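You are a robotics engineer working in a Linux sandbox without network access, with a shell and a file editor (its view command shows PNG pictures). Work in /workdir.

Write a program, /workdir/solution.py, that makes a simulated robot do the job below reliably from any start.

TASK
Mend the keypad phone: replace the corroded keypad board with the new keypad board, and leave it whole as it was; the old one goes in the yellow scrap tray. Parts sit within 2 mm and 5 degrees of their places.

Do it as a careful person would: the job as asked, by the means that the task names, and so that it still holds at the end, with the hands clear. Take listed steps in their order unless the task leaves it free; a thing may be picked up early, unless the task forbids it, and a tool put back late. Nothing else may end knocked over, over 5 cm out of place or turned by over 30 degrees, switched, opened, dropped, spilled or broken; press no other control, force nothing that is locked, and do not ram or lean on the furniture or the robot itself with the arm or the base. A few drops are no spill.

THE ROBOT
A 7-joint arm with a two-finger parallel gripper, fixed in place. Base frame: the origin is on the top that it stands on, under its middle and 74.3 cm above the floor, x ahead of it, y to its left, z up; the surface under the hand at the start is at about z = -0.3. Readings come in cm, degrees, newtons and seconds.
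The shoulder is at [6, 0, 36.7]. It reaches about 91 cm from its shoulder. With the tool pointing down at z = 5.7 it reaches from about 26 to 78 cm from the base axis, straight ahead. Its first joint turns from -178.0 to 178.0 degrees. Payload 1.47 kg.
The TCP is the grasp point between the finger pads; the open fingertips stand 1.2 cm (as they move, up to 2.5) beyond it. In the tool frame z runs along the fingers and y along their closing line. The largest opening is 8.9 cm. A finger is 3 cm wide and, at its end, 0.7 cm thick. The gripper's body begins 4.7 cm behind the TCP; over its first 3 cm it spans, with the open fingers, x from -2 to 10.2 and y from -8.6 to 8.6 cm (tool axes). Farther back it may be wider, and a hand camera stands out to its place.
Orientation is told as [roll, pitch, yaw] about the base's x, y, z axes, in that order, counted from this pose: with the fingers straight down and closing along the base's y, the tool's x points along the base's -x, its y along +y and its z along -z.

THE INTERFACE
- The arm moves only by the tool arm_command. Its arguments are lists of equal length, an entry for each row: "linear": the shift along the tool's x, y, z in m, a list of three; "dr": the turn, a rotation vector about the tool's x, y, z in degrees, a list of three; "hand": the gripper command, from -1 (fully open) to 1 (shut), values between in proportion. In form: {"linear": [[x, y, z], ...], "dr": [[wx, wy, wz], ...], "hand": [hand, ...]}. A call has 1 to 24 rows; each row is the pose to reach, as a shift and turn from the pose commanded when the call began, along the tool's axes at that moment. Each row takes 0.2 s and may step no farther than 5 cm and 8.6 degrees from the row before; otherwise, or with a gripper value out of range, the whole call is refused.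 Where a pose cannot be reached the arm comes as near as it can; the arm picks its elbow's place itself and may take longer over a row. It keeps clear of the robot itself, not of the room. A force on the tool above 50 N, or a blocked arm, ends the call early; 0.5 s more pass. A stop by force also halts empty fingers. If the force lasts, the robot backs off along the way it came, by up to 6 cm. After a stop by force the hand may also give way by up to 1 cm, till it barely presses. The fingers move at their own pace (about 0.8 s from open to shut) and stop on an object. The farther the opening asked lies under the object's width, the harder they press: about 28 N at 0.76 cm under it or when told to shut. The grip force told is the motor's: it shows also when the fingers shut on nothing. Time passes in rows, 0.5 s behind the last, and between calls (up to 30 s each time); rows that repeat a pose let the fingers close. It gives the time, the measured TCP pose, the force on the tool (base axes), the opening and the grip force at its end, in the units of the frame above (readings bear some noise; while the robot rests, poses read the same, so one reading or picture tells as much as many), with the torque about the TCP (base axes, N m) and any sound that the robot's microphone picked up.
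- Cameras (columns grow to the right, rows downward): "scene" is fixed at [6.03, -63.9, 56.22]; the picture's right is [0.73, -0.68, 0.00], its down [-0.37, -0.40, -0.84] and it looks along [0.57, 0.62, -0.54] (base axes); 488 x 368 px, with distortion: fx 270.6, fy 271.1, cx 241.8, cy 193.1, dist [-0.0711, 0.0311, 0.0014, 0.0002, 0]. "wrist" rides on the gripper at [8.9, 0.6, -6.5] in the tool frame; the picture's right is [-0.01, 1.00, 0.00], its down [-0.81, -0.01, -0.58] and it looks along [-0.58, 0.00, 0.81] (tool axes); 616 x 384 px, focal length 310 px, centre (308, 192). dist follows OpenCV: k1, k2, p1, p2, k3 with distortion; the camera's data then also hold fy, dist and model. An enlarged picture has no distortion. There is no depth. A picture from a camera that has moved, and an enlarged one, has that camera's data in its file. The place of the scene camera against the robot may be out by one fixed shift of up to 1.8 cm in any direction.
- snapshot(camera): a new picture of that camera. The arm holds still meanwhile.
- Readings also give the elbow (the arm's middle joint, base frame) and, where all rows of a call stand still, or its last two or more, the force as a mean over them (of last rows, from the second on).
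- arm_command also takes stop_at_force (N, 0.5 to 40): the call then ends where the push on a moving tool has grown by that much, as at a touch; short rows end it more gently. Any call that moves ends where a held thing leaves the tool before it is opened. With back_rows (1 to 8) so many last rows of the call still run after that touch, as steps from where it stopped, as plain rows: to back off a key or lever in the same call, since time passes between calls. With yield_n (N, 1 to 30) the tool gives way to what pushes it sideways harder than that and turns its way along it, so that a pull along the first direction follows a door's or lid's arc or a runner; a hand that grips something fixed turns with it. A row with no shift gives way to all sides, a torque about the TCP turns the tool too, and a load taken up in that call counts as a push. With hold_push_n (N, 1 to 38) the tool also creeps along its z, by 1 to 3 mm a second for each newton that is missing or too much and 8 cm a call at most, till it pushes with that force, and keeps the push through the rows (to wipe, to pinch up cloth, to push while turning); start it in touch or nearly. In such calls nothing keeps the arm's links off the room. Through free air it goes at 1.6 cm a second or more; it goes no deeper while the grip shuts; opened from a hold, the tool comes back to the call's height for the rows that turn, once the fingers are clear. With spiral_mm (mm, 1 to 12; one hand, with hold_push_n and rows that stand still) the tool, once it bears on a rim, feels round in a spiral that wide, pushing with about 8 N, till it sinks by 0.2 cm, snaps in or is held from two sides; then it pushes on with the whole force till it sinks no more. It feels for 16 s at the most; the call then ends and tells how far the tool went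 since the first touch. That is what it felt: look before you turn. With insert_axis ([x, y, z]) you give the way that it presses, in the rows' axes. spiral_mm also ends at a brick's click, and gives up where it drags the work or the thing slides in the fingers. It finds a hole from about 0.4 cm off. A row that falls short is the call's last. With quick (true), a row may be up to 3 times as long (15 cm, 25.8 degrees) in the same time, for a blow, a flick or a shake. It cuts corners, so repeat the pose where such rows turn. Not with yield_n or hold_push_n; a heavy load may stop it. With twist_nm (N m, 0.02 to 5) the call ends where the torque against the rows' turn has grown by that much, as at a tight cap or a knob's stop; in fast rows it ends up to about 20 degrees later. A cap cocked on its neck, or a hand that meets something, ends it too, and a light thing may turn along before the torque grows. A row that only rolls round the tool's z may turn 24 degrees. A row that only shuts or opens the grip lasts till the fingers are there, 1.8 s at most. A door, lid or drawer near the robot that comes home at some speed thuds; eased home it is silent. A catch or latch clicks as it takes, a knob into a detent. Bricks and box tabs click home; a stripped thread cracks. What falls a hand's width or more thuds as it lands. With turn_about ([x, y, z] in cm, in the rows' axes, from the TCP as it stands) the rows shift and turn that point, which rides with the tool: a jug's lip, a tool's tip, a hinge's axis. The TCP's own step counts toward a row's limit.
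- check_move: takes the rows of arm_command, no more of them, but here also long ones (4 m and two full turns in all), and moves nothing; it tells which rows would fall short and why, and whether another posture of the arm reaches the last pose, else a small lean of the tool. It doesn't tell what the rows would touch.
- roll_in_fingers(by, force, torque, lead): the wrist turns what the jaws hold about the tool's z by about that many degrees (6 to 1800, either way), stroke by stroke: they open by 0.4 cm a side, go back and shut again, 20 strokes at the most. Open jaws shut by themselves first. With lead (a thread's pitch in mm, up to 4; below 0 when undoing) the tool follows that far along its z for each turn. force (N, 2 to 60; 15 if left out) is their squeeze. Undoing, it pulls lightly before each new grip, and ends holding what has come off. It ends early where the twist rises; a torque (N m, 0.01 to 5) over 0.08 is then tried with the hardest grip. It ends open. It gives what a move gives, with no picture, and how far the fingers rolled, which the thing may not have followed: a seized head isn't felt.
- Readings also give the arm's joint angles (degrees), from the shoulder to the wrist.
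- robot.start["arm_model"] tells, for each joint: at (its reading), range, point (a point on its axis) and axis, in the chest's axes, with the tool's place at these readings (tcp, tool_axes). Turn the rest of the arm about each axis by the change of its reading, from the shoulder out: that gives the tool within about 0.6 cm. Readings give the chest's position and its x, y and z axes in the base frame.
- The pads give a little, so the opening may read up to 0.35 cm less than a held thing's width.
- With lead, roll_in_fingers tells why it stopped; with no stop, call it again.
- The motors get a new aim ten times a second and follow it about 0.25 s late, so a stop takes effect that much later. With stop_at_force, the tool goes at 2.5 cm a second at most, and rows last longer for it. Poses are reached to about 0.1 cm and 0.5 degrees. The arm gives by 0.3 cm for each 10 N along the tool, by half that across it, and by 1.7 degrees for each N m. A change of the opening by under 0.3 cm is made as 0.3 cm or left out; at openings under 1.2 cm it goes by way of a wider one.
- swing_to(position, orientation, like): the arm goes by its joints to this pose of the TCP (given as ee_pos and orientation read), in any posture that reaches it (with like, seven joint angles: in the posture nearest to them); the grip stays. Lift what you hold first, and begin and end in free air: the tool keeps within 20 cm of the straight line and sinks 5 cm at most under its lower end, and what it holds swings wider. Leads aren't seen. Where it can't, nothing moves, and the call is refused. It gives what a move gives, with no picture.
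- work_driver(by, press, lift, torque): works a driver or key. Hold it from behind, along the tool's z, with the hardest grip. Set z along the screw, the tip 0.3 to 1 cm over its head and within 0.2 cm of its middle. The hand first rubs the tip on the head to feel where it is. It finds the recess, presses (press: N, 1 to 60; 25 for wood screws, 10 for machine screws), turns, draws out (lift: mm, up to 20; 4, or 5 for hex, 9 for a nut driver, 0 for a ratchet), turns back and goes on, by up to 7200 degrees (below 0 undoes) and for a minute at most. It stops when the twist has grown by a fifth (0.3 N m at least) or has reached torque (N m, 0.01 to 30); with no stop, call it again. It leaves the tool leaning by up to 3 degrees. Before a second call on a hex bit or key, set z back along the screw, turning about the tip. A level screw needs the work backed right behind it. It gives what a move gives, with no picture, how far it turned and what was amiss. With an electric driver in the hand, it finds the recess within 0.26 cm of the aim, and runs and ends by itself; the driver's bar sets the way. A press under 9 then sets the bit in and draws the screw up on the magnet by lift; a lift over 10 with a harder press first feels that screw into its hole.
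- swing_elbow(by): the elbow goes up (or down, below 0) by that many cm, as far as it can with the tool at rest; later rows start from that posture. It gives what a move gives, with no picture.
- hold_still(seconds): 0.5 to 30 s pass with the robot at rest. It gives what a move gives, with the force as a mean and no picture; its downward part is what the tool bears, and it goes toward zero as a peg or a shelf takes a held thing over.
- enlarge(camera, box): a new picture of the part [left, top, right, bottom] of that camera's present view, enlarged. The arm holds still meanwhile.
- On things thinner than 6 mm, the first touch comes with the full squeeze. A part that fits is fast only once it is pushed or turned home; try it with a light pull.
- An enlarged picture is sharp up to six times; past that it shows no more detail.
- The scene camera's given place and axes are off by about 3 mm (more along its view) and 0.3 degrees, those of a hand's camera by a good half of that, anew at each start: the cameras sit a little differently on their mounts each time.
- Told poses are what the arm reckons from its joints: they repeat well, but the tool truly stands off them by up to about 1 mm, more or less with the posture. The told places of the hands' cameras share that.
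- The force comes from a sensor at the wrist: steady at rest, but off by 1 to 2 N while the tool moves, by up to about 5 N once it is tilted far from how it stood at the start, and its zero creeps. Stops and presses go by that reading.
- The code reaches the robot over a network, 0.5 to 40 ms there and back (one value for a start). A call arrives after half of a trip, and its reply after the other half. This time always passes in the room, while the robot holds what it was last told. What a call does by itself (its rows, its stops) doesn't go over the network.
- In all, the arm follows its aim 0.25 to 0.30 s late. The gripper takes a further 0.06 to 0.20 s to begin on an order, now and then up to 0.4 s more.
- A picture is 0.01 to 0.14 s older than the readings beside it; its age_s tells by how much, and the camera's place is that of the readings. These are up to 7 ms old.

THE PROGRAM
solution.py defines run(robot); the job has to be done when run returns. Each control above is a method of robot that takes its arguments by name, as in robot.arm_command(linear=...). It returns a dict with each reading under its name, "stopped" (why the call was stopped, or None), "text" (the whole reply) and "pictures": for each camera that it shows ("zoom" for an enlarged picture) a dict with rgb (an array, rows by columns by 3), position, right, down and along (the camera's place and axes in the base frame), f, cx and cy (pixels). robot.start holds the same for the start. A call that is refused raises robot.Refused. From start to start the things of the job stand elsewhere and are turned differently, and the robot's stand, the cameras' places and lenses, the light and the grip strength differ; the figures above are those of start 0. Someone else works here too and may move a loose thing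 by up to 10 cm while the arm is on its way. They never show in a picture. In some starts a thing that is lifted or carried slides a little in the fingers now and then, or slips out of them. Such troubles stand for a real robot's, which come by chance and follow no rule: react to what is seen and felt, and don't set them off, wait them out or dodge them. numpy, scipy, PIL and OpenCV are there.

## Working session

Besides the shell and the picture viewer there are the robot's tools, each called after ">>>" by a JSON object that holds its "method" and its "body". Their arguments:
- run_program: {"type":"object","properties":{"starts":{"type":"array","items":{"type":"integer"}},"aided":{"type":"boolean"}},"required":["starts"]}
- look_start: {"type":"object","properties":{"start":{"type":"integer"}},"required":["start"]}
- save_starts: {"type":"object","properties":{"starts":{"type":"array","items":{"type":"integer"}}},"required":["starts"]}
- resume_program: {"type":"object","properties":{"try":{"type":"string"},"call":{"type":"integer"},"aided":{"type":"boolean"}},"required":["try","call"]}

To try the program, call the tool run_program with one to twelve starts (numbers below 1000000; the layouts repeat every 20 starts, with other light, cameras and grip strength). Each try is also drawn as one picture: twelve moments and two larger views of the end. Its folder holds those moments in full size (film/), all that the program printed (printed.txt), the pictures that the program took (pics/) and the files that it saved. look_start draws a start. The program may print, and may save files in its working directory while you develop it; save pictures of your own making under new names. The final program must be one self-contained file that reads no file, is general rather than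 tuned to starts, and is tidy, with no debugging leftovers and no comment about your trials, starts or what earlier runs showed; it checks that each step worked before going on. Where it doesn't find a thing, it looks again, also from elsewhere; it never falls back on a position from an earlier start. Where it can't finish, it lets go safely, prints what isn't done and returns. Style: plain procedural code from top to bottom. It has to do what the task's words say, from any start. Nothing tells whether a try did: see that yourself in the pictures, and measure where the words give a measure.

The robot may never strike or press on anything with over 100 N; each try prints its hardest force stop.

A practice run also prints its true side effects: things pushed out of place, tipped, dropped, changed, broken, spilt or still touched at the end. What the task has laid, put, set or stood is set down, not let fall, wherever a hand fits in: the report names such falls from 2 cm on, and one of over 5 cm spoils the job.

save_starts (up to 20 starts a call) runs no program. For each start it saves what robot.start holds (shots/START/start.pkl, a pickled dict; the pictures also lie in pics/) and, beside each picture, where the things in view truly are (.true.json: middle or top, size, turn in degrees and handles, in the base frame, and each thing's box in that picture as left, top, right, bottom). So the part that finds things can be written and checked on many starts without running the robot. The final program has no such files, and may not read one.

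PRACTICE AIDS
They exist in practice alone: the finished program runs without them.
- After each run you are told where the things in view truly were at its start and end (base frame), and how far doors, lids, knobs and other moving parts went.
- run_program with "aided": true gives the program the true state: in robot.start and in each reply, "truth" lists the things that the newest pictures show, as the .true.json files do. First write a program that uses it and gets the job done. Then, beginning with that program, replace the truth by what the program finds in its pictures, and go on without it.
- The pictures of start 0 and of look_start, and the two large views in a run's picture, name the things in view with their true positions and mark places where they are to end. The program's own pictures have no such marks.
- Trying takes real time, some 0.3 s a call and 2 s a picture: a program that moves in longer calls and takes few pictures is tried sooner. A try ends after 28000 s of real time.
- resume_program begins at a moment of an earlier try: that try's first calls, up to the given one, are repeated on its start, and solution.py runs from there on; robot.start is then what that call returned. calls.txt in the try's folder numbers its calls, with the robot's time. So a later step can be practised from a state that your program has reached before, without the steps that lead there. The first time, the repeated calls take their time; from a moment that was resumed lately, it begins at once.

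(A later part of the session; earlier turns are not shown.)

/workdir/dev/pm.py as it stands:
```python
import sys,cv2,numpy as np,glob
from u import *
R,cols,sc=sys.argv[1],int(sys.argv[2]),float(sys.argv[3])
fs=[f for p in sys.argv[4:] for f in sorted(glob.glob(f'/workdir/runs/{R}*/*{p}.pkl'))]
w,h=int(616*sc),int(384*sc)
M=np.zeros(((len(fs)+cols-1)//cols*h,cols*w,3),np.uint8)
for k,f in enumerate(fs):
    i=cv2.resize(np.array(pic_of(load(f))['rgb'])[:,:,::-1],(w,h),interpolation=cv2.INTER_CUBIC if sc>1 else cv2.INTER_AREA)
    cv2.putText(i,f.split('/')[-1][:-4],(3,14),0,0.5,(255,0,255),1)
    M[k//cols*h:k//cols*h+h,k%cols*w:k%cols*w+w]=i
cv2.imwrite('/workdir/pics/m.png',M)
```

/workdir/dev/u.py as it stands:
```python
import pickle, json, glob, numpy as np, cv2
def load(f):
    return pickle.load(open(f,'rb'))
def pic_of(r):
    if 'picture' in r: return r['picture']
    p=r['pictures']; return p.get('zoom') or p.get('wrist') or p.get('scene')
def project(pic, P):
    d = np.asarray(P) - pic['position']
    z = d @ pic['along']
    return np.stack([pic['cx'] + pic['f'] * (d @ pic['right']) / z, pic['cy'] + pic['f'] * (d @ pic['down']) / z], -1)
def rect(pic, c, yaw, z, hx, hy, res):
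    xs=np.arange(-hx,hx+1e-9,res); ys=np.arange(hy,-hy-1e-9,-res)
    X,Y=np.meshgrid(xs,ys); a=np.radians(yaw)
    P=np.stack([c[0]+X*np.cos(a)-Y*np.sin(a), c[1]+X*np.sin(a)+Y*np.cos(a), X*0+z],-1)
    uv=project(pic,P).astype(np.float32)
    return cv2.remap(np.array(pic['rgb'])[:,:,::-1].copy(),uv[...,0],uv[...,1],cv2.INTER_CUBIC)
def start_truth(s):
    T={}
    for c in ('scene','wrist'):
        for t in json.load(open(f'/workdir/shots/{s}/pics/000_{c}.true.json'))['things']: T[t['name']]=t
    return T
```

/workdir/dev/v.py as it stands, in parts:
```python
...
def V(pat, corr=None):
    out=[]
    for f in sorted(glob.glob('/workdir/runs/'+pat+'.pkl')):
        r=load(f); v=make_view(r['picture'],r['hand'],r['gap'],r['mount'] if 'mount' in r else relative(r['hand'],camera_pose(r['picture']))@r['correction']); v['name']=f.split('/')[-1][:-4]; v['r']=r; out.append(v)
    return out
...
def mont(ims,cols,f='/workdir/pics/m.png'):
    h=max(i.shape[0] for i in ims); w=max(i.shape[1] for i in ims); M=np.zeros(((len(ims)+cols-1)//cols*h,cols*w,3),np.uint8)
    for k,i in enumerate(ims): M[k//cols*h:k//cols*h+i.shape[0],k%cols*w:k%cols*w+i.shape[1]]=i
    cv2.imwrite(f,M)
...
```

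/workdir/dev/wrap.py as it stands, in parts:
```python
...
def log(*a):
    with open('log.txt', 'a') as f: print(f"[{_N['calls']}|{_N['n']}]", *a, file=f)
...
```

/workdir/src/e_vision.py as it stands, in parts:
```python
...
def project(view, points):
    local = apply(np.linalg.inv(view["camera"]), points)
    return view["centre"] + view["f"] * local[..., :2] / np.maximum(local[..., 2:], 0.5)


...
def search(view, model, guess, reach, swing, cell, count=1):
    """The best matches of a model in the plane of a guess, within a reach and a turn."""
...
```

>>> {"method": "run_program", "body": {"starts": [0,1,2,4,6,8,9,16], "aided": true}}

```text
start 0: the program crashed; ended at 597 s after 420 calls; force stops 0; side effects: kp domes is still touched; picture: runs/042_start0/film.png
truly, at the start (base frame, cm): new keypad board middle [64.6, 26.2, 1.1], turned -6.0 degrees; rubber keymat middle [48.1, 23.6, 2.5], turned -6.0 degrees; red front shell middle [45.3, 23.8, 2.2], turned -6.0 degrees; yellow scrap tray top [52.1, 10.1, 0.1], turned 15.0 degrees; spare parts mat middle [26.5, 26.6, 0.2], turned -6.0 degrees; keypad phone leaflet middle [47.9, 49.7, 13.8], turned -6.0 degrees
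truly, at the end (base frame, cm): new keypad board middle [64.6, 26.2, 1.1], turned -6.0 degrees; oblong earpiece middle [40.7, 24.3, 2.4], turned -5.0 degrees; small display middle [43.4, 24.0, 2.4], turned -5.0 degrees; white dome sheet middle [45.1, 24.0, 3.8], turned -5.0 degrees; rubber keymat middle [22.6, 26.8, 1.1], turned -5.0 degrees; red front shell middle [27.2, 33.8, 1.3], turned -5.0 degrees; corroded keypad board middle [45.3, 23.8, 2.3], turned -5.0 degrees; yellow scrap tray top [52.1, 10.1, 0.1], turned 15.0 degrees; yellow scrap tray middle [52.1, 10.1, 0.8], turned 15.0 degrees; spare parts mat middle [26.5, 26.6, 0.2], turned -6.0 degrees; circuit board mat middle [65.0, 29.5, 0.3], turned -6.0 degrees; keypad phone leaflet middle [47.9, 49.7, 13.8], turned -6.0 degrees
Traceback (most recent call last):
  File "solution.py", line 1170, in run
    _run(_Spy(robot))
    ~~~~^^^^^^^^^^^^^
  File "solution.py", line 1109, in run
    steps[0][1](arm)
    ~~~~~~~~~~~^^^^^
  File "solution.py", line 1055, in take_apart
    transfer(arm, parts[name], "rest")
    ~~~~~~~~^^^^^^^^^^^^^^^^^^^^^^^^^^
  File "solution.py", line 1021, in transfer
    held = pick(arm, part, hand, bite, misses)
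  File "solution.py", line 966, in pick
    log('  PICK FAILED', part['name'], 'bite' * bite, 'binds' * binds) #D
                                                      ~~~~~~~~^~~~~~~
TypeError: can't multiply sequence by non-int of type 'numpy.bool'

start 1: the program ran to its end; ended at 1231 s after 1005 calls; force stops 0; side effects: none; picture: runs/042_start1/film.png
truly, at the start (base frame, cm): new keypad board middle [42.1, 1.3, 1.2], turned -133.0 degrees; rubber keymat middle [50.7, 17.9, 2.7], turned -128.0 degrees; red front shell middle [52.4, 20.2, 2.4], turned -128.0 degrees; yellow scrap tray top [35.1, 20.5, 0.1], turned -151.0 degrees; yellow scrap tray middle [35.1, 20.5, 0.9], turned -151.0 degrees
truly, at the end (base frame, cm): rubber keymat middle [50.7, 17.9, 2.7], turned -128.0 degrees; red front shell middle [52.4, 20.2, 2.4], turned -128.0 degrees; corroded keypad board middle [35.2, 20.6, 0.4], turned -152.0 degrees; yellow scrap tray top [35.1, 20.5, 0.1], turned -151.0 degrees; yellow scrap tray middle [35.1, 20.5, 0.9], turned -151.0 degrees; circuit board mat middle [44.7, -1.2, 0.4], turned -133.0 degrees; keypad phone leaflet middle [72.6, 2.3, 12.5], turned -129.0 degrees; spare parts mat middle [65.0, 34.5, 0.4], turned -128.0 degrees
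The phone is mended and the corroded board is in the scrap tray.

start 2: the program ran to its end; ended at 916 s after 700 calls; force stops 0; side effects: none; picture: runs/042_start2/film.png
truly, at the start (base frame, cm): new keypad board middle [31.5, -3.5, 1.1], turned -141.0 degrees; rubber keymat middle [42.3, 10.9, 2.7], turned -138.0 degrees; red front shell middle [44.5, 12.9, 2.3], turned -138.0 degrees; yellow scrap tray top [22.1, 6.6, 0.0], turned -116.0 degrees; keypad phone leaflet middle [62.1, -6.6, 12.8], turned -139.0 degrees; circuit board mat middle [33.8, -6.4, 0.2], turned -141.0 degrees
truly, at the end (base frame, cm): new keypad board middle [31.5, -3.5, 1.1], turned -141.0 degrees; oblong earpiece middle [55.1, 28.0, 0.3], turned -138.0 degrees; white dome sheet middle [56.2, 22.5, 0.8], turned -138.0 degrees; rubber keymat middle [61.9, 27.6, 1.0], turned -138.0 degrees; red front shell middle [64.6, 18.8, 1.2], turned -138.0 degrees; corroded keypad board middle [34.0, 13.2, 1.1], turned -147.0 degrees; yellow scrap tray top [22.1, 6.6, 0.0], turned -116.0 degrees; circuit board mat middle [33.8, -6.4, 0.2], turned -141.0 degrees; yellow scrap tray middle [22.1, 6.6, 0.8], turned -116.0 degrees; keypad phone leaflet middle [62.1, -6.6, 12.8], turned -139.0 degrees; spare parts mat middle [59.3, 24.7, 0.2], turned -138.0 degrees
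Stopped: the old board was not found. Not done: scrap the old board, rebuild it on the new board, close the shell.

start 4: the program ran to its end; ended at 1879 s after 1258 calls; force stops 0; side effects: none; picture: runs/042_start4/film.png
truly, at the start (base frame, cm): new keypad board middle [68.7, 28.7, 0.9], turned -1.0 degrees; rubber keymat middle [48.3, 24.7, 2.4], turned -1.0 degrees; red front shell middle [45.6, 24.7, 2.1], turned -1.0 degrees; yellow scrap tray top [60.2, 16.4, 0.0], turned 10.0 degrees; yellow scrap tray middle [60.2, 16.4, 0.6], turned 10.0 degrees
truly, at the end (base frame, cm): new keypad board middle [45.7, 24.7, 2.1], turned -1.0 degrees; oblong earpiece middle [33.4, 22.2, -0.1], turned 91.0 degrees; small display middle [23.9, 17.8, 0.9], turned -1.0 degrees; white dome sheet middle [30.2, 24.8, 0.8], turned -2.0 degrees; rubber keymat middle [23.1, 25.7, 1.0], turned -1.0 degrees; red front shell middle [26.9, 34.0, 1.2], turned -1.0 degrees; corroded keypad board middle [60.3, 16.4, 0.2], turned 10.0 degrees; yellow scrap tray top [60.2, 16.4, 0.0], turned 10.0 degrees; spare parts mat middle [26.7, 26.1, 0.2], turned -1.0 degrees; small camera module middle [7.1, 20.2, 1.1], turned -1.0 degrees; small parts mat middle [7.2, 26.4, 0.2], turned -1.0 degrees; keypad phone leaflet middle [48.0, 52.2, 12.0], turned -1.0 degrees; yellow scrap tray middle [60.2, 16.4, 0.7], turned 10.0 degrees
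Stopped: the earpiece was not found. Not done: rebuild it on the new board, close the shell.

start 6: the program ran to its end; ended at 1370 s after 1080 calls; force stops 0; side effects: none; picture: runs/042_start6/film.png
truly, at the start (base frame, cm): new keypad board middle [26.8, -6.6, 1.1], turned -139.0 degrees; rubber keymat middle [38.6, 6.6, 2.4], turned -140.0 degrees; red front shell middle [40.6, 8.3, 2.1], turned -140.0 degrees; yellow scrap tray top [25.9, 10.2, 0.0], turned -137.0 degrees; yellow scrap tray middle [25.9, 10.2, 0.7], turned -137.0 degrees; spare parts mat middle [55.7, 19.9, 0.2], turned -140.0 degrees; circuit board mat middle [29.1, -9.2, 0.2], turned -139.0 degrees; selfie camera middle [62.6, 33.9, 1.0], turned -140.0 degrees; camera bezel middle [66.1, 29.3, 0.9], turned -140.0 degrees
truly, at the end (base frame, cm): rubber keymat middle [38.6, 6.6, 2.4], turned -140.0 degrees; red front shell middle [40.6, 8.3, 2.1], turned -140.0 degrees; corroded keypad board middle [25.8, 10.3, 0.2], turned -137.0 degrees; yellow scrap tray top [25.9, 10.3, 0.0], turned -137.0 degrees; yellow scrap tray middle [25.9, 10.3, 0.7], turned -137.0 degrees; circuit board mat middle [29.1, -9.2, 0.2], turned -139.0 degrees; keypad phone leaflet middle [59.8, -10.9, 13.7], turned -140.0 degrees; spare parts mat middle [55.7, 19.9, 0.2], turned -140.0 degrees
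The phone is mended and the corroded board is in the scrap tray.

start 8: the program ran to its end; ended at 1102 s after 853 calls; force stops 0; side effects: none; picture: runs/042_start8/film.png
truly, at the start (base frame, cm): new keypad board middle [64.9, 32.1, 1.1], turned 8.0 degrees; rubber keymat middle [47.8, 26.5, 2.5], turned 3.0 degrees; red front shell middle [45.0, 26.4, 2.2], turned 3.0 degrees; yellow scrap tray top [63.7, 10.3, 0.0], turned 19.0 degrees; copper heat plate middle [11.5, 31.7, 0.9], turned 3.0 degrees; camera bezel middle [11.5, 25.4, 0.9], turned 3.0 degrees; link ribbon middle [5.9, 37.1, 1.0], turned 3.0 degrees; spare parts mat middle [25.9, 26.5, 0.2], turned 3.0 degrees; selfie camera middle [11.5, 19.9, 1.0], turned 3.0 degrees; small parts mat middle [6.5, 25.6, 0.2], turned 3.0 degrees; keypad phone leaflet middle [43.6, 53.1, 12.4], turned 2.0 degrees; bare phone chassis middle [-14.0, 23.6, 1.2], turned 3.0 degrees; smartphone leaflet middle [-15.3, 50.9, 12.4], turned 3.0 degrees
truly, at the end (base frame, cm): rubber keymat middle [47.8, 26.6, 2.5], turned 3.0 degrees; red front shell middle [45.0, 26.4, 2.2], turned 3.0 degrees; corroded keypad board middle [63.8, 10.3, 0.3], turned 18.0 degrees; yellow scrap tray top [63.7, 10.3, 0.0], turned 19.0 degrees; circuit board mat middle [64.5, 35.3, 0.3], turned 8.0 degrees; keypad phone leaflet middle [43.6, 53.1, 12.4], turned 2.0 degrees; yellow scrap tray middle [63.7, 10.3, 0.7], turned 19.0 degrees; spare parts mat middle [25.9, 26.5, 0.2], turned 3.0 degrees
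The phone is mended and the corroded board is in the scrap tray.

start 9: the program ran to its end; ended at 1209 s after 987 calls; force stops 0; side effects: none; picture: runs/042_start9/film.png
truly, at the start (base frame, cm): new keypad board middle [32.2, -7.2, 1.4], turned -137.0 degrees; rubber keymat middle [41.2, 6.9, 2.9], turned -137.0 degrees; red front shell middle [43.2, 8.8, 2.6], turned -137.0 degrees; yellow scrap tray top [24.6, 10.4, 0.4], turned -156.0 degrees; yellow scrap tray middle [24.6, 10.4, 1.1], turned -156.0 degrees; spare parts mat middle [57.7, 21.2, 0.6], turned -137.0 degrees; circuit board mat middle [34.6, -9.7, 0.5], turned -137.0 degrees; keypad phone leaflet middle [59.8, -12.7, 13.9], turned -135.0 degrees; camera bezel middle [67.6, 31.2, 1.3], turned -137.0 degrees
truly, at the end (base frame, cm): rubber keymat middle [41.2, 6.9, 2.9], turned -137.0 degrees; red front shell middle [43.2, 8.8, 2.6], turned -137.0 degrees; corroded keypad board middle [24.6, 10.5, 0.6], turned -156.0 degrees; yellow scrap tray top [24.6, 10.4, 0.4], turned -156.0 degrees; yellow scrap tray middle [24.6, 10.4, 1.1], turned -156.0 degrees; circuit board mat middle [34.6, -9.7, 0.5], turned -137.0 degrees; keypad phone leaflet middle [59.8, -12.7, 13.9], turned -135.0 degrees; spare parts mat middle [57.7, 21.2, 0.6], turned -137.0 degrees; camera bezel middle [67.6, 31.2, 1.3], turned -137.0 degrees
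The phone is mended and the corroded board is in the scrap tray.

start 16: the program ran to its end; ended at 1356 s after 804 calls; force stops 0; side effects: none; picture: runs/042_start16/film.png
truly, at the start (base frame, cm): new keypad board middle [72.5, -22.7, 0.8], turned -40.0 degrees; rubber keymat middle [60.1, -14.1, 2.2], turned -44.0 degrees; red front shell middle [58.2, -12.3, 1.9], turned -44.0 degrees; yellow scrap tray top [61.2, -33.5, -0.2], turned -42.0 degrees
truly, at the end (base frame, cm): new keypad board middle [72.5, -22.7, 0.8], turned -40.0 degrees; oblong earpiece middle [41.7, -2.3, 0.1], turned -102.0 degrees; small display middle [38.1, -2.1, 0.8], turned -44.0 degrees; white dome sheet middle [47.4, -1.1, 0.7], turned -44.0 degrees; rubber keymat middle [42.4, 3.6, 0.9], turned -44.0 degrees; red front shell middle [50.0, 6.7, 1.1], turned -44.0 degrees; corroded keypad board middle [58.2, -12.3, 2.0], turned -44.0 degrees; yellow scrap tray top [61.2, -33.5, -0.2], turned -42.0 degrees; spare parts mat middle [45.1, 1.5, 0.0], turned -44.0 degrees; camera bezel middle [34.8, 10.8, 0.6], turned -44.0 degrees; copper heat plate middle [39.2, 15.0, 0.6], turned -44.0 degrees; loudspeaker box middle [30.6, 14.7, 0.7], turned -44.0 degrees; narrow cover plate middle [35.5, 18.5, 0.6], turned -44.0 degrees; small parts mat middle [31.0, 14.9, 0.0], turned -44.0 degrees; link ribbon middle [38.6, 23.0, 0.7], turned -44.0 degrees; charging board middle [26.7, 18.5, 0.7], turned -44.0 degrees
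Stopped: the earpiece was not found. Not done: take the phone apart, scrap the old board, rebuild it on the new board, close the shell.
```

```bash
cd /workdir; sed -i "s/'bite' \* bite, 'binds' \* binds/'bite' * bite, 'binds' * bool(binds)/" src/h_handle.py; cat > dev/S <<'E'
#!/usr/bin/env python
"""S RUNPREFIX : one line per run"""
import sys,glob,re,collections
for d in sorted(glob.glob(f'/workdir/runs/{sys.argv[1]}*'),key=lambda d:(d.split('_')[0],int(d.split('start')[-1]))):
    L=open(d+'/log.txt').read().split('\n'); seq=[]
    for l in L:
        m=re.search(r'TRANSFER (\w+) ?\w* (seat|rest) (\d+) .*(True|False)',l)
        if m and m[4]=='True' and m[3]!='0': seq.append(f'{m[1][:4]}{">" if m[2]=="rest" else "<"}{m[3]}')
        for k,s in (('CARRY STOPPED','SLIP'),('SOUGHT','SOUGHT'),('CAME UP','UP'),('BLOCKED','BLK'),('UNSEEN','UNSEEN'),('REACH','REACH'),('binds','b')):
            if k in l: seq.append(s)
        if 'SHELL' in l: seq.append('P'+l.split()[2]+':%.2f'%float(l.split()[3]))
    print(d.split('/')[-1],' '.join(seq),'|',open(d+'/printed.txt').read().strip().split('\n')[-1][:44])
E
chmod +x dev/S; dev/S 042; bash dev/L 042_start1 'press|SHELL|TRANSFER.*seat.*True' | cut -c1-200; grep -h press runs/042_start1/log.txt | cut -c90-400
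```

```text
042_start0 fron>1 keym>1 UNSEEN | TypeError: can't multiply sequence by non-in
042_start1 fron>1 keym>1 b dome>3 disp>1 earp>1 old>1 new<1 earp<1 disp<1 dome<1 new<2 keym<1 fron<1 P12:0.11 P20:0.10 P28:-0.01 | The phone is mended and the corroded board i
042_start2 fron>1 keym>1 dome>3 disp>1 earp>1 SLIP | Stopped: the old board was not found. Not do
042_start4 fron>1 keym>1 b dome>3 SLIP SOUGHT BLK BLK SLIP BLK BLK disp>8 earp>2 SLIP SOUGHT old>2 REACH REACH REACH REACH SOUGHT new<1 SLIP | Stopped: the earpiece was not found. Not don
042_start6 fron>1 keym>1 dome>2 disp>1 earp>1 old>1 REACH new<1 earp<1 disp<1 dome<4 keym<1 new<1 fron<1 P12:0.14 P20:0.15 P28:0.01 | The phone is mended and the corroded board i
042_start8 fron>1 keym>1 dome>2 disp>1 earp>1 old>1 new<1 earp<1 disp<1 dome<1 keym<1 UNSEEN fron<1 P12:0.12 P20:0.11 P28:-0.01 | The phone is mended and the corroded board i
042_start9 fron>1 keym>1 dome>2 disp>1 earp>1 old>1 REACH new<1 earp<1 SLIP SOUGHT disp<3 dome<1 keym<1 fron<1 P12:0.10 P20:0.10 P28:-0.02 | The phone is mended and the corroded board i
042_start16 fron>1 keym>1 dome>2 disp>1 SLIP | Stopped: the earpiece was not found. Not don
[283|60] TRANSFER old board seat 0 [-.007 -.001 .014 -.159 -. -.] True
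[480|99] TRANSFER new board seat 1 [.01 .033 .015 .091 . -.] True
[526|107] TRANSFER earpiece seat 1 [-.107 -.028 .013 -.069 . -.] True
[535|110] TRANSFER new board seat 0 [-.033 .013 .057 -.001 -.1 2.078] True
[586|118] TRANSFER display seat 1 [-.01 .022 -.029 .241 . -.] True
[595|121] TRANSFER new board seat 0 [-.036 .042 .061 .019 -. .] True
[650|129] TRANSFER dome sheet seat 1 [-.013 -.021 -.042 -.153 . .] True
[817|147] TRANSFER new board seat 2 [.029 .02 .011 .004 . -.] True
[868|155] TRANSFER keymat seat 1 [-.039 .021 -.02 .27 -. .] True
[877|158] TRANSFER new board seat 0 [.016 .036 .022 .165 .125 -.183] True
[886|161] TRANSFER earpiece seat 0 [-. -.045 .004 . . .] True
[895|164] TRANSFER display seat 0 [.031 -.021 -.026 .124 . .] True
[904|167] TRANSFER keymat seat 0 [.027 .004 -.057 .153 -. .] True
[947|175] TRANSFER front shell seat 1 [-. -.004 .071 .004 . .] True
[951|175] press [52.94, 20.75, 5.49] [.0, -.2, -128.2] F [-1.4, -.2, 1.7] gap 3.4 grip .1 ['stopped in row 7: the force on the tool changed by']
[966|178] SHELL 12 .10999999999999943 [-.006 .029 .098 .017 -. .]
[970|178] press [52.94, 20.82, 5.55] [-.2, -.2, -128.2] F [-.4, 1.4, 1.1] gap 3.0 grip .1 ['stopped in row 12: the force on the tool changed b']
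[985|181] SHELL 20 .09999999999999964 [.035 .049 .117 -.236 . .]
[989|181] press [53.01, 20.72, 5.41] [.0, -.1, -128.3] F [-3.0, .5, 5.8] gap 3.16 grip 3.5 ['heard: snap', 'stopped in row 16: the force on the tool changed b']
[1004|184] SHELL 28 -.010000000000000675 [.013 .05 .05 -.067 . .]
 0.1 ['stopped in row 7: the force on the tool changed by']
 0.1 ['stopped in row 12: the force on the tool changed b']
 3.5 ['heard: snap', 'stopped in row 16: the force on the tool changed b']
```

```bash
cd /workdir; bash dev/L 042_start2 | grep -v 'TRUE new\|charging' | grep -A45 -B3 'CARRY' | cut -c1-150
```

```text
[509|109] up [44.42, 12.81, 5.44] [-.1, -.2, -138.3] F [-.1, -.1, -.2] gap 4.23 grip 18.2 []
[509|109] TRUE corroded keypad board [44.4, 12.9, 3.5] [11.0, 4.2, .5] -138.0 0 [3.3, 3.8]
[511|109] STOPPED [34.65, 10.15, 6.49] [.0, .0, -129.0] F [-.3, -.1, .4] gap 3.99 grip .0 ['stopped in row 12: the held thing left the tool; t']
[511|109] CARRY STOPPED
[511|109] TRUE corroded keypad board [34.0, 13.3, 1.2] [11.0, 4.2, .5] -147.0 13 [-.3, 2.7]
[513|110] measure old board 1 [-.314 -.072 -. 7.74] .23 free [.16 .201 -.064 6.246 -.583 -1.451] .26 bow .0
[513|110] below .16
[524|113] measure old board 3 [-.727 .708 -.012 -3.47] .17 free [-.724 .712 -.002 -3.381 -.423 -.329] .17 bow .0
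[524|113] LOCATE old board [-.727 .708 -.012 -3.47 -. -.] .17
[524|113] TRUE corroded keypad board [34.0, 13.2, 1.1] [11.0, 4.2, .5] -147.0 13 [-.4, 2.5]
[528|114] candidate .74 [43.386 12.673 -.23 -137.471 . .]
[528|114] candidate .7 [44.168 11.635 -.23 -137.471 . .]
[537|118] triangulated [43.664 12.786 .979 -138.589 -.122 .163] .59
[537|118] triangulated [44.109 10.835 -2.875 -138.432 .314 6.22] .52
[546|121] measure old board 3 [.427 -.063 -.086 1.389] .21 free [.055 .005 .064 .078 .194 3.433] .47 bow .0
[550|122] candidate .77 [43.504 12.375 -.898 -139.235 -2.726 -14.756]
[550|122] candidate .75 [43.131 12.198 4.078 -136.516 12.004 9.062]
[550|122] candidate .74 [44.203 13.32 4.395 -134.381 11.662 9.5]
[550|122] candidate .67 [43.062 12.023 3.565 44.425 -14.906 1.698]
[567|130] triangulated [43.753 13.071 1.89 -138.37 .392 -13.31] .66
[567|130] triangulated [43.815 13.003 5.104 -138.549 .039 4.859] .66
[567|130] triangulated [44.748 13.821 5.09 -138.523 .119 5.1] .68
[567|130] triangulated [43.513 12.942 5.691 44.381 -10.767 -5.552] .37
[576|133] measure old board 3 [-.088 .295 -.095 -.042] .35 free [.056 .292 -.194 -.004 .265 -2.293] .37 bow .0
[580|134] candidate .54 [41.974 11.18 -.23 46.765 . .]
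[580|134] candidate .54 [42.966 12.405 -.23 -135.353 . .]
[580|134] candidate .53 [45.44 14.458 .637 -143.824 . .]
[593|140] triangulated [42.347 11.558 .827 44.86 -2.309 -5.237] .27
[593|140] triangulated [43.565 13.252 2.168 -137.005 3.69 -1.871] .35
[593|140] triangulated [45.472 14.446 .853 -138.512 .231 -5.557] .42
[602|143] measure old board 3 [.637 -.025 -.411 .051] .39 free [.069 .012 -.256 .026 -.26 -8.507] .44 bow .0
[611|146] measure old board 3 [-.104 .533 -.379 -1.403] .36 free [.004 .524 -.463 -1.405 .167 -2.294] .39 bow .0
[615|147] candidate .61 [33.026 -1.122 3.152 -143.963 -7.732 2.059]
[615|147] candidate .6 [36.795 14.802 3.407 -150.748 28.203 -10.677]
[615|147] candidate .6 [32.393 -1.747 3.88 -138.196 5.271 29.576]
[615|147] candidate .59 [37.175 15.021 4.844 -150.748 28.203 -10.677]
[632|155] triangulated [33.36 -.446 3.957 -142.578 -5.183 -7.438] .33
[632|155] triangulated [36.544 14.799 .761 -152.517 25.855 -12.112] .32
[632|155] triangulated [31.514 -3.268 1.632 -140.402 2.12 21.182] .36
[632|155] triangulated [36.801 14.805 1.687 -152.672 27.278 -10.82] .28
[641|158] measure old board 3 [-.334 .015 -.255 -.598] .36 free [-.168 .095 -.67 -.978 -1.966 -1.251] .47 bow .0
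[650|161] measure old board 3 [.479 .285 .039 1.479] .35 free [.387 .307 .076 1.497 .128 -5.933] .36 bow .0
[659|164] measure old board 3 [-.685 -.034 -.207 2.79] .31 free [-.613 -.068 -.38 2.862 -.671 .946] .33 bow .0
[668|167] measure old board 3 [-.346 .03 -.231 2.954] .28 free [-.126 -.003 -.453 2.802 .827 -.05] .29 bow .0
[672|168] candidate .61 [46.16 15.206 4.916 44.249 -15.952 -12.224]
[672|168] candidate .6 [46.067 15.084 4.878 -135.751 15.952 12.224]
[672|168] candidate .6 [43.222 12.096 -1.393 -142.252 -17.198 -10.368]
[672|168] candidate .6 [44.71 13.63 3.819 43.033 -2.888 -19.799]
[689|176] triangulated [46.304 15.445 5.602 43.995 -9.598 -7.857] .28
```

```bash
cd /workdir; ls runs/042_start4 | grep -n 'seek' | tr '\n' ' ' | cut -c1-1500; echo; ls runs/042_start16 | grep  'earp' | head -24| tr '\n' ' '; for s in 4 9 16; do echo; echo == $s; bash dev/L 042_start$s | grep -v 'charging' | grep -E -B1 -A1 'CARRY|SOUGHT' | cut -c1-150; done; cd dev; python pm.py 042_start2 2 1.1 110_* 111_* 114_* 134_*
```

```text
71:071_display_seek.pkl 72:072_display_seek.pkl 73:073_display_seek.pkl 74:074_display_seek.pkl 75:075_display_seek.pkl 76:076_display_seek.pkl 77:077_display_seek.pkl 78:078_display_seek.pkl 79:079_display_seek.pkl 80:080_display_seek.pkl 81:081_display_seek.pkl 82:082_display_seek.pkl 135:135_board_seek.pkl 136:136_board_seek.pkl 137:137_board_seek.pkl 138:138_board_seek.pkl 139:139_board_seek.pkl 140:140_board_seek.pkl 141:141_board_seek.pkl 142:142_board_seek.pkl 143:143_board_seek.pkl 160:160_board_seek.pkl 161:161_board_seek.pkl 162:162_board_seek.pkl 163:163_board_seek.pkl 164:164_board_seek.pkl 165:165_board_seek.pkl 166:166_board_seek.pkl 183:183_earpiece_seek.pkl 184:184_earpiece_seek.pkl 185:185_earpiece_seek.pkl 186:186_earpiece_seek.pkl 187:187_earpiece_seek.pkl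 188:188_earpiece_seek.pkl 189:189_earpiece_seek.pkl 190:190_earpiece_seek.pkl 191:191_earpiece_seek.pkl 192:192_earpiece_seek.pkl 193:193_earpiece_seek.pkl 194:194_earpiece_seek.pkl 195:195_earpiece_seek.pkl 196:196_earpiece_seek.pkl 197:197_earpiece_seek.pkl 198:198_earpiece_seek.pkl 199:199_earpiece_seek.pkl 212:212_earpiece_seek.pkl 213:213_earpiece_seek.pkl 214:214_earpiece_seek.pkl 215:215_earpiece_seek.pkl 216:216_earpiece_seek.pkl 217:217_earpiece_seek.pkl 218:218_earpiece_seek.pkl 219:219_earpiece_seek.pkl 220:220_earpiece_seek.pkl 221:221_earpiece_seek.pkl 222:222_earpiece_seek.pkl 223:223_earpiece_seek.pkl 224:224_earpiece_seek.pkl 225:225_earpiece_seek.pkl 226:226_earpiece_seek.pkl 227:227_earp

097_earpiece_insp.pkl 098_earpiece_insp.pkl 099_earpiece_insp.pkl 100_earpiece_pick.pkl 101_earpiece_put.pkl 102_earpiece_insp.pkl 103_earpiece_insp.pkl 104_earpiece_insp.pkl 105_earpiece_seek.pkl 106_earpiece_seek.pkl 107_earpiece_seek.pkl 108_earpiece_seek.pkl 109_earpiece_seek.pkl 110_earpiece_seek.pkl 111_earpiece_seek.pkl 112_earpiece_seek.pkl 113_earpiece_seek.pkl 114_earpiece_seek.pkl 115_earpiece_seek.pkl 116_earpiece_seek.pkl 117_earpiece_seek.pkl 118_earpiece_seek.pkl 119_earpiece_seek.pkl 120_earpiece_seek.pkl 
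== 4
[360|66] STOPPED [30.49, 20.06, 6.22] [.1, -.1, -1.0] F [-.3, .7, .8] gap 2.95 grip .1 ['stopped in row 15: the held thing left the tool; t']
[360|66] CARRY STOPPED
[360|66] TRUE small display [32.5, 20.9, .2] [4.0, 3.2, .3] -10.0 0 [.1, .4]
--
[411|85] measure display 3 [-.04 -.02 .03 .098] .82 free [-.042 -.02 .032 .059 .271 .016] .83 bow .0
[411|85] SOUGHT display [32.439 20.986 .049 -9.753 . -.]
[411|85] TRUE small display [32.5, 20.9, .2] [4.0, 3.2, .3] -10.0 0 [.1, .4]
--
[456|92] STOPPED [33.06, 20.56, 6.27] [.3, .4, -9.6] F [.1, 1.1, .4] gap 3.0 grip .0 ['stopped in row 2: the held thing left the tool; th']
[456|92] CARRY STOPPED
[456|92] TRUE small display [32.3, 20.6, .2] [4.0, 3.2, .3] -7.0 0 [.1, .4]
--
[653|127] STOPPED [48.74, 23.0, 6.23] [-.1, -.2, -178.9] F [.2, 1.3, .5] gap 3.6 grip .4 ['stopped in row 6: the held thing left the tool; th']
[653|127] CARRY STOPPED
[653|127] TRUE new keypad board [68.7, 28.7, .9] [9.9, 3.8, .4] -1.0 0 [.7, 1.2]
--
[708|146] measure old board 3 [-.01 .037 -.177 .645] .5 free [.014 .001 -.04 .017 -2.519 -.255] .57 bow .0
[708|146] SOUGHT old board [47.365 24.259 2.125 1.277 -2.519 -.255]
[708|146] TRUE new keypad board [68.7, 28.7, .9] [9.9, 3.8, .4] -1.0 0 [.7, 1.2]
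--
[801|169] measure new board 3 [.039 -.016 .01 .03] .65 free [.045 -.013 -.022 -.014 -.422 .281] .68 bow .0
[801|169] SOUGHT new board [68.748 28.891 .778 -1.487 -. .]
[801|169] TRUE new keypad board [68.7, 28.7, .9] [9.9, 3.8, .4] -1.0 0 [.7, 1.2]
--
[878|178] STOPPED [35.81, 23.07, 6.27] [-.2, -10.9, -1.6] F [.6, 1.4, .8] gap 1.05 grip .1 ['stopped in row 9: the held thing left the tool; th']
[878|178] CARRY STOPPED
[878|178] TRUE oblong earpiece [33.4, 22.2, -.1] [.6, 1.3, .3] 91.0 90 [-.4, .2]

== 9
[618|111] STOPPED [54.15, 28.92, 4.94] [-.1, .1, -137.1] F [.9, -.4, -.1] gap 3.25 grip .0 ['stopped in row 1: the held thing left the tool; th']
[618|111] CARRY STOPPED
[618|111] TRUE small display [53.8, 29.2, 1.3] [4.3, 3.5, .3] -137.0 0 [1.1, 1.5]
--
[676|133] measure display 3 [-.08 .021 .12 -.148] .72 free [-.072 .019 .109 -.282 .631 -.741] .77 bow .0
[676|133] SOUGHT display [53.875 29.193 1.166 -137.3 . -.]
[676|133] TRUE small display [53.8, 29.2, 1.3] [4.3, 3.5, .3] -137.0 0 [1.1, 1.5]

== 16
[416|100] STOPPED [43.17, -2.99, 3.97] [-.1, -11.2, -43.5] F [1.0, .4, -.4] gap .99 grip .1 ['stopped in row 4: the held thing left the tool; th']
[416|100] CARRY STOPPED
[416|100] TRUE oblong earpiece [41.7, -2.3, .1] [.6, 1.3, .3] -102.0 180 [-.1, .3]
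```

View /workdir/pics/m.png

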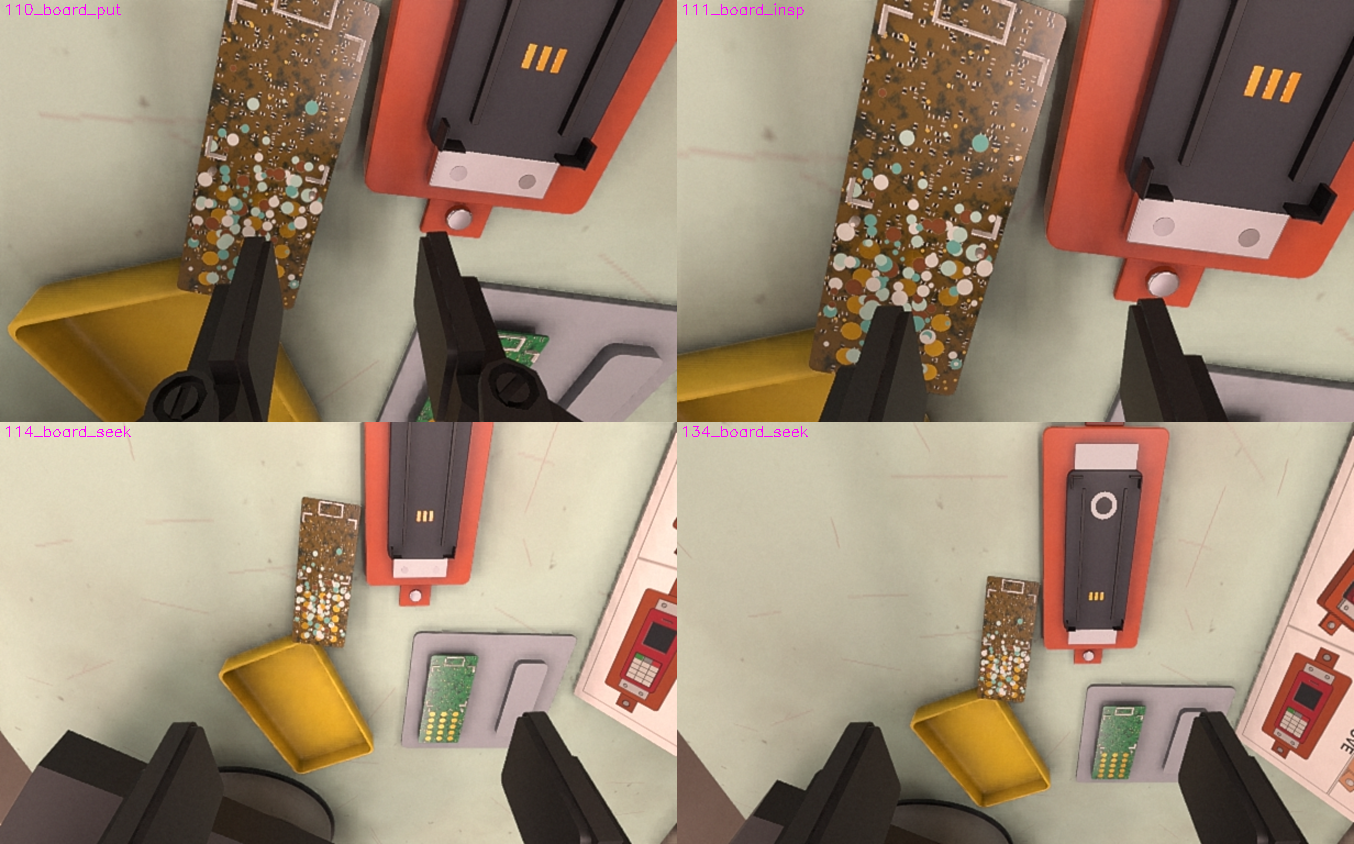

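```bash
cd /workdir; cat > dev/slides.py <<'E'
import sys,glob,re
import numpy as np
for d in [d for p in sys.argv[1:] for d in sorted(glob.glob(f'/workdir/runs/{p}*'))]:
    L=[l for l in open(d+'/log.txt').read().split('\n') if 'TRUE' not in l and 'below' not in l]; out=[]
    for i,l in enumerate(L):
        if re.search(r'\] up \[',l):
            def g(l):
                m=re.search(r'measure (\w+)[ \w]* 1 \[(.*?)\] ([\d.]+) free \[(.*?)\] ([\d.]+)',l)
                if not m: return None
                a=np.array(m[2].split(),float); b=np.array(m[4].split(),float)
                s=f'{a[0]:.2f}' if float(m[5])<float(m[3])+.06 else f'[{b[0]:.2f} {b[2]:.2f} {b[4]:.0f}d {m[5]}]'
                return m[1][:4],s.replace('0.','.')
            a=g(L[i-1]); nxt=[x for x in L[i+1:i+4] if 'REACH' not in x]
            if not a or not nxt or a[0] in ('dome',): continue
            b=g(nxt[0]); gap=re.search(r'grip ([\d.]+)',l)[1]
            out.append(f"{a[0]}:{a[1]}>"+(b[1] if b else 'OUT' if 'left' in nxt[0] else 'fail'))
    print(d.split('/')[-1],' '.join(out))
E
python dev/slides.py 035 042
```

```text
035_start0 fron:[.02 -.03 0d .86]>[.02 -.03 0d .93] keym:.01>.02
035_start1 fron:[-.01 -.04 -0d .82]>[.03 -.02 0d .93] keym:-.00>-.03 disp:-.02>.03 earp:-.04>.01 old:.01>.05 new:[-.01 .08 -0d .83]>-.01
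035_start12 fron:[.01 -.04 0d .87]>[.04 -.03 0d .94] keym:-.03>[.10 -.14 -1d .92] disp:-.04>[-.03 .06 0d .94] earp:-.04>.03 old:.03>.03 new:-.01>.03 earp:-.02>.01 disp:.02>-.00
035_start15 fron:.01>[-.01 .04 0d .92] keym:.03>.01 disp:-.03>.03 earp:-.01>-.02 old:.03>[.02 .06 -0d .79] new:[.05 .09 0d .87]>[-.01 .01 -0d .84] earp:.04>-.01 disp:[.02 .01 0d .94]>[-.03 .03 0d .94]
035_start16 fron:[-.03 -.03 0d .89]>[-.01 -.04 0d .91] keym:[.04 -.06 -1d .88]>-.05 disp:-.05>[-.04 -.05 -0d .95] earp:.03>.02 old:-.03>OUT new:.03>-.05Traceback (most recent call last):
  File "/workdir/dev/slides.py", line 4, in <module>
    L=[l for l in open(d+'/log.txt').read().split('\n') if 'TRUE' not in l and 'below' not in l]; out=[]
                  ~~~~^^^^^^^^^^^^^^
FileNotFoundError: [Errno 2] No such file or directory: '/workdir/runs/035_start2/log.txt'
```

```bash
cd /workdir; touch runs/035_start2/log.txt; sed -i 's/if float(m\[5\])<float(m\[3\])+.06 else/if float(m[5])<float(m[3])+.06 or np.abs(b[[0,2]]).max()<.12 else/' dev/slides.py; python dev/slides.py 035_start[3489] 042; bash dev/L 042_start8 | grep -B3 -A8 UNSEEN | cut -c1-150; bash dev/L 042_start4 | grep -E 'earpiece|grip ' | grep -A14 'TRANSFER earpiece rest 0' | cut -c1-150
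```

```text
035_start3 fron:-.00>.01 keym:-.07>.04 disp:-.03>-.04 earp:-.04>.03 old:.00>.03 new:.10>.03 earp:.06>[-.30 .23 1d .88] disp:-.02>.04
035_start4 fron:-.01>-.03 keym:-.01>-.01 disp:-.03>-.00 earp:.05>-.08 old:-.04>.04 new:.07>-.01 earp:.05>-.03 disp:.04>-.08
035_start8 fron:-.03>-.01 keym:-.01>.02 disp:-.05>.02 earp:-.03>-.02 old:-.03>OUT
035_start9 fron:-.01>-.00 keym:-.03>.03 disp:-.05>-.02 earp:-.03>.01 old:-.02>.03 new:.04>-.01 earp:-.01>.04 disp:.02>.03
042_start0 fron:-.01>-.00 keym:.03>-.00
042_start1 fron:-.01>-.00 keym:.01>-.01 disp:.05>-.00 earp:-.03>.00 old:-.03>.02 new:.03>-.01 earp:.03>-.00 disp:.01>.00 new:[.23 .07 0d .69]>.01 new:[-.07 .16 0d .69]>.00 keym:-.00>-.02 fron:.02>-.00
042_start16 fron:-.03>-.00 keym:-.13>.00 disp:-.01>-.00 earp:.01>OUT
042_start2 fron:.00>-.00 keym:.01>-.00 disp:-.02>.00 earp:.03>.00 old:-.02>OUT
042_start4 fron:-.01>-.00 keym:-.00>.01 disp:.00>OUT disp:.01>OUT disp:-.02>.00 earp:-.03>.00 old:-.07>OUT old:-.06>-.15 new:.04>-.01 earp:.03>OUT
042_start6 fron:-.01>.00 keym:.04>-.00 disp:-.02>-.00 earp:-.02>.00 old:-.02>.02 new:.02>-.02 earp:.05>.00 disp:.04>.00 keym:.01>-.01 new:-.02>.00 fron:.00>.00
042_start8 fron:-.03>-.00 keym:-.05>-.00 disp:-.06>-.00 earp:-.04>.00 old:-.03>[-.10 -.13 1d .72] new:.01>-.01 earp:.06>-.00 disp:-.06>.00 keym:-.05>.01 fron:-.04>[-.54 .12 1d .5]
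042_start9 fron:.01>.00 keym:-.01>-.00 disp:.02>-.00 earp:.04>.00 old:-.00>.01 new:.02>-.00 earp:-.00>-.01 disp:.01>OUT disp:-.01>.00 keym:.01>-.00 fron:-.03>.00
[774|144] TRUE red front shell [25.8, 34.1, 2.3] [11.4, 4.8, 1.0] 3.0 0 [1.8, 2.8]
[779|145] measure front shell 1 [-.404 .061 -. -.401] .38 free [-.536 .091 .121 -.59 1.019 -.193] .5 bow .0
[779|145] below .17
[779|145] UNSEEN
[779|145] TRUE red front shell [44.9, 26.4, 3.5] [11.4, 4.8, 1.0] 3.0 2 [2.8, 4.1]
[782|145] hover [. .004 1.133 .167 .1 -.1] [6.4, 35.0, 25.1, 125.4, -33.7, 26.2, -124.5]
[783|145] down [45.04, 26.4, 4.86] [-.1, .0, 2.7] F [.0, -.3, .0] gap 4.8 grip 24.3 ['stopped in row 8: the force on the tool changed by']
[784|145] at [.029 -.017 .603 .067 .1 -.1]
[795|148] measure front shell 3 [.044 -.019 .103 -.133] .81 free [.048 -.017 .099 -.139 -.111 .191] .82 bow .0
[795|148] LOCATE front shell [.044 -.019 .103 -.133 -.001 -.] .81
[795|148] TRUE red front shell [45.0, 26.4, 2.4] [11.4, 4.8, 1.0] 3.0 0 [1.9, 2.8]
[795|148] TRANSFER front shell seat 1 [.044 -.019 .052 -.133 -.001 -.] True
[557|113] TRANSFER earpiece rest 0 [13.51 4.271 2.045 -.049 . -.] False
[574|113] grip .264 .049 [41.89, 24.84, 5.02] [.2, -11.2, -1.2] F [.7, 1.4, 1.5] gap 1.07 grip 1.2 []
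[574|113] PICK FAILED earpiece 
[585|116] measure earpiece 3 [-.003 .034 -.055 .268] .69 free [-.009 .033 -.049 -.051 .913 .007] .69 bow .0
[585|116] LOCATE earpiece [-.003 .034 -.055 .268 -. .] .69
[585|116] TRUE oblong earpiece [41.2, 24.8, 2.2] [.6, 1.3, .3] -1.0 0 [2.0, 2.3]
[585|116] TRANSFER earpiece rest 1 [13.508 4.305 2.018 .219 -. .] False
[597|116] grip .014 -.004 [41.87, 24.89, 4.92] [.0, -11.1, -.8] F [.7, 1.2, .7] gap 1.32 grip 17.8 []
[600|117] measure earpiece 1 [-.028 .017 -. -.072] .92 free [.057 .023 -.073 .109 .628 .247] .94 bow .0
[600|117] up [41.88, 24.87, 6.03] [.0, -11.1, -.8] F [.3, 1.2, .1] gap 1.32 grip 18.1 []
[600|117] TRUE oblong earpiece [41.2, 24.8, 3.3] [.6, 1.3, .3] -1.0 0 [3.1, 3.4]
[605|118] measure earpiece 1 [.002 -.003 -. -.211] .93 free [.079 .002 -.067 -.163 .677 .113] .95 bow .0
[608|118] down [28.35, 20.81, 2.99] [.0, -11.0, -.8] F [.7, 1.3, .3] gap 1.32 grip 18.6 ['stopped in row 5: the force on the tool changed by']
[620|121] measure earpiece 3 [.045 -.036 .035 -.643] .77 free [.01 -.032 .057 -.819 4.126 .011] .82 bow .0
[620|121] LOCATE earpiece [.045 -.036 .035 -.643 . .] .77
```

```bash
cd /workdir/dev; cat > t13.py <<'E'
from v import *
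ims=[]
for run,ids,c in (('042_start4',(179,180,181,182,187),(33.4,22.2,-.1)),('042_start16',(101,102,103,104,109),(41.7,-2.3,.1)),('042_start4',(119,120,121),(27.7,20.8,.3))):
    for i in ids:
        v=V(f'{run}/{i}_*')[0]; p=project(v,np.array(c)); k=v['f']/np.linalg.norm(v['camera'][:3,3]-c)
        s=270/(3*k); M=np.array([[s,0,135-s*p[0]],[0,s,135-s*p[1]]])
        im=cv2.warpAffine(v['rgb'].astype(np.uint8)[:,:,::-1],M,(270,270),flags=cv2.INTER_CUBIC); cv2.putText(im,f'{i} {k:.0f}',(3,14),0,.5,(255,0,255),1); ims.append(im)
mont(ims,5)
E
python t13.py; cd ..; bash dev/L 042_start4 | grep -E -A3 'REACH' | grep -v TRUE| cut -c1-170 | head -12; bash dev/L 042_start6 'REACH|TRANSFER (new|dome)|measure new board 3'; bash dev/L 042_start1 'TRANSFER new|measure new board 3' | tail -12
```

```text
[757|153] REACH [72.4, 28.32, 6.85] [-.2, -.2, -179.3] F [.9, 1.5, .6] gap 4.25 grip .0 ['out of reach, approached as far as the arm can: ro']
[765|156] measure new board 3 [.732 -.058 .109 .319] .26 free [.769 -.053 .119 .287 .503 -.651] .26 bow .0
[765|156] LOCATE new board [.732 -.058 .109 .319 -. -.] .26
--
[766|156] REACH [72.36, 28.76, 6.3] [.0, .3, 177.9] F [.5, 1.4, 1.0] gap 4.25 grip .1 ['out of reach, approached as far as the arm can: ro']
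[774|159] measure new board 3 [.862 .008 -.007 -.074] .28 free [.941 .015 -.009 -.039 .602 -1.37] .29 bow .0
[775|159] REACH [72.92, 27.86, 12.04] [.1, .1, 178.8] F [.8, 1.6, .5] gap 4.25 grip .0 ['out of reach, approached as far as the arm can: ro']
[778|160] candidate .73 [69.483 28.853 1.584 -1.777 . .]
[778|160] candidate .7 [69.195 28.862 1.584 178.223 . .]
[778|160] candidate .69 [68.577 36.8 -.149 -3.919 . .]
--
[799|168] REACH [72.35, 28.47, 6.29] [.1, .0, -1.5] F [1.4, .8, 1.1] gap 8.85 grip .1 ['out of reach, approached as far as the arm can: ro']
[202|51] TRANSFER dome sheet rest 0 [18.036 -.366 1.236 .497 -. .] False
[267|60] TRANSFER dome sheet rest 1 [14.155 -.419 1.597 .395 -. .] False
[303|65] TRANSFER dome sheet rest 2 [-.055 -.019 -.011 .054 -. .] True
[439|94] REACH [22.89, 7.56, 8.53] [.2, .1, -137.0] F [-.1, -.3, .1] gap 4.28 grip .1 ['out of reach, approached as far as the arm can: ro']
[455|99] measure new board 3 [-.077 .068 .201 .157] .69 free [-.08 .068 .204 .175 .058 -.103] .69 bow .0
[455|99] TRANSFER new board seat 0 [20.174 2.42 -1.051 .831 . -.] False
[487|104] measure new board 3 [.007 .011 .015 .13] .66 free [-.003 .008 .032 .101 .16 .694] .69 bow .0
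[487|104] TRANSFER new board seat 1 [.007 .011 .008 .13 -. .] True
[542|115] measure new board 3 [.011 -.01 .011 .032] .63 free [-.007 -.012 .029 -.007 .282 1.065] .69 bow .0
[542|115] TRANSFER new board seat 0 [.018 . .013 .162 -. .] True
[592|126] measure new board 3 [-.021 -.009 -.008 -.146] .65 free [-.03 -.013 .022 -.137 .237 1.266] .68 bow .0
[592|126] TRANSFER new board seat 0 [-.003 -.008 .009 .016 -. .] True
[601|129] TRANSFER dome sheet seat 0 [-18.066 .518 -1.261 -.451 . -.] False
[670|134] TRANSFER dome sheet seat 1 [-.14 -.038 .18 .034 4.886 -.288] False
[740|143] TRANSFER dome sheet seat 2 [-3.832 .007 .3 -.258 -. -.] False
[782|148] measure new board 3 [.006 -.001 -.018 -.119] .57 free [.007 -.002 -.014 -.083 .129 .356] .58 bow .0
[782|148] TRANSFER new board seat 0 [.003 -.009 . -.103 . .] True
[791|151] TRANSFER dome sheet seat 3 [-.134 -.017 .161 -.122 4.82 .091] False
[838|159] TRANSFER dome sheet seat 4 [-.032 -.063 .093 -1.036 . .] True
[847|162] measure new board 3 [-.022 -.001 -.014 .004] .63 free [-.02 -.004 -.01 -.026 -.143 .437] .63 bow .0
[847|162] TRANSFER new board seat 0 [-.019 -.011 -.007 -.099 -. .] True
[905|173] measure new board 3 [-.651 -.23 .203 .158] .5 free [.004 -.017 .058 -.09 -.999 1.079] .63 bow .0
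[905|173] TRANSFER new board seat 0 [-.015 -.027 .051 -.189 -.999 1.079] False
[941|178] measure new board 3 [-.608 .021 .014 -.154] .49 free [.011 .019 .044 -.1 -.502 1.053] .61 bow .0
[941|178] TRANSFER new board seat 1 [.011 .019 .044 -.1 -.502 1.053] True
[535|110] measure new board 3 [-.054 -.013 .07 .026] .6 free [-.043 -.02 .042 -.092 -.1 2.078] .73 bow .0
[535|110] TRANSFER new board seat 0 [-.033 .013 .057 -.001 -.1 2.078] True
[595|121] measure new board 3 [-.004 .029 .009 .02] .56 free [.001 .014 -.013 -.027 .038 2.03] .65 bow .0
[595|121] TRANSFER new board seat 0 [-.036 .042 .061 .019 -. .] True
[659|132] measure new board 3 [-.125 -.027 -.046 -.071] .47 free [.002 -.013 -.121 .144 1.012 -.376] .6 bow .0
[659|132] TRANSFER new board seat 0 [-.035 .029 -.059 .162 1.012 -.376] False
[771|142] measure new board 3 [-.016 -.119 -.029 1.861] .32 free [-.086 .023 .056 .13 1.596 -.709] .58 bow .0
[771|142] TRANSFER new board seat 1 [-.086 .023 .056 .13 1.596 -.709] False
[817|147] measure new board 3 [.029 .02 .022 .004] .52 free [.031 .02 .018 .027 .075 -.339] .52 bow .0
[817|147] TRANSFER new board seat 2 [.029 .02 .011 .004 . -.] True
[877|158] measure new board 3 [-.661 .248 .123 -.09] .45 free [-.013 .016 .021 .161 .125 -.183] .55 bow .0
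[877|158] TRANSFER new board seat 0 [.016 .036 .022 .165 .125 -.183] True
```

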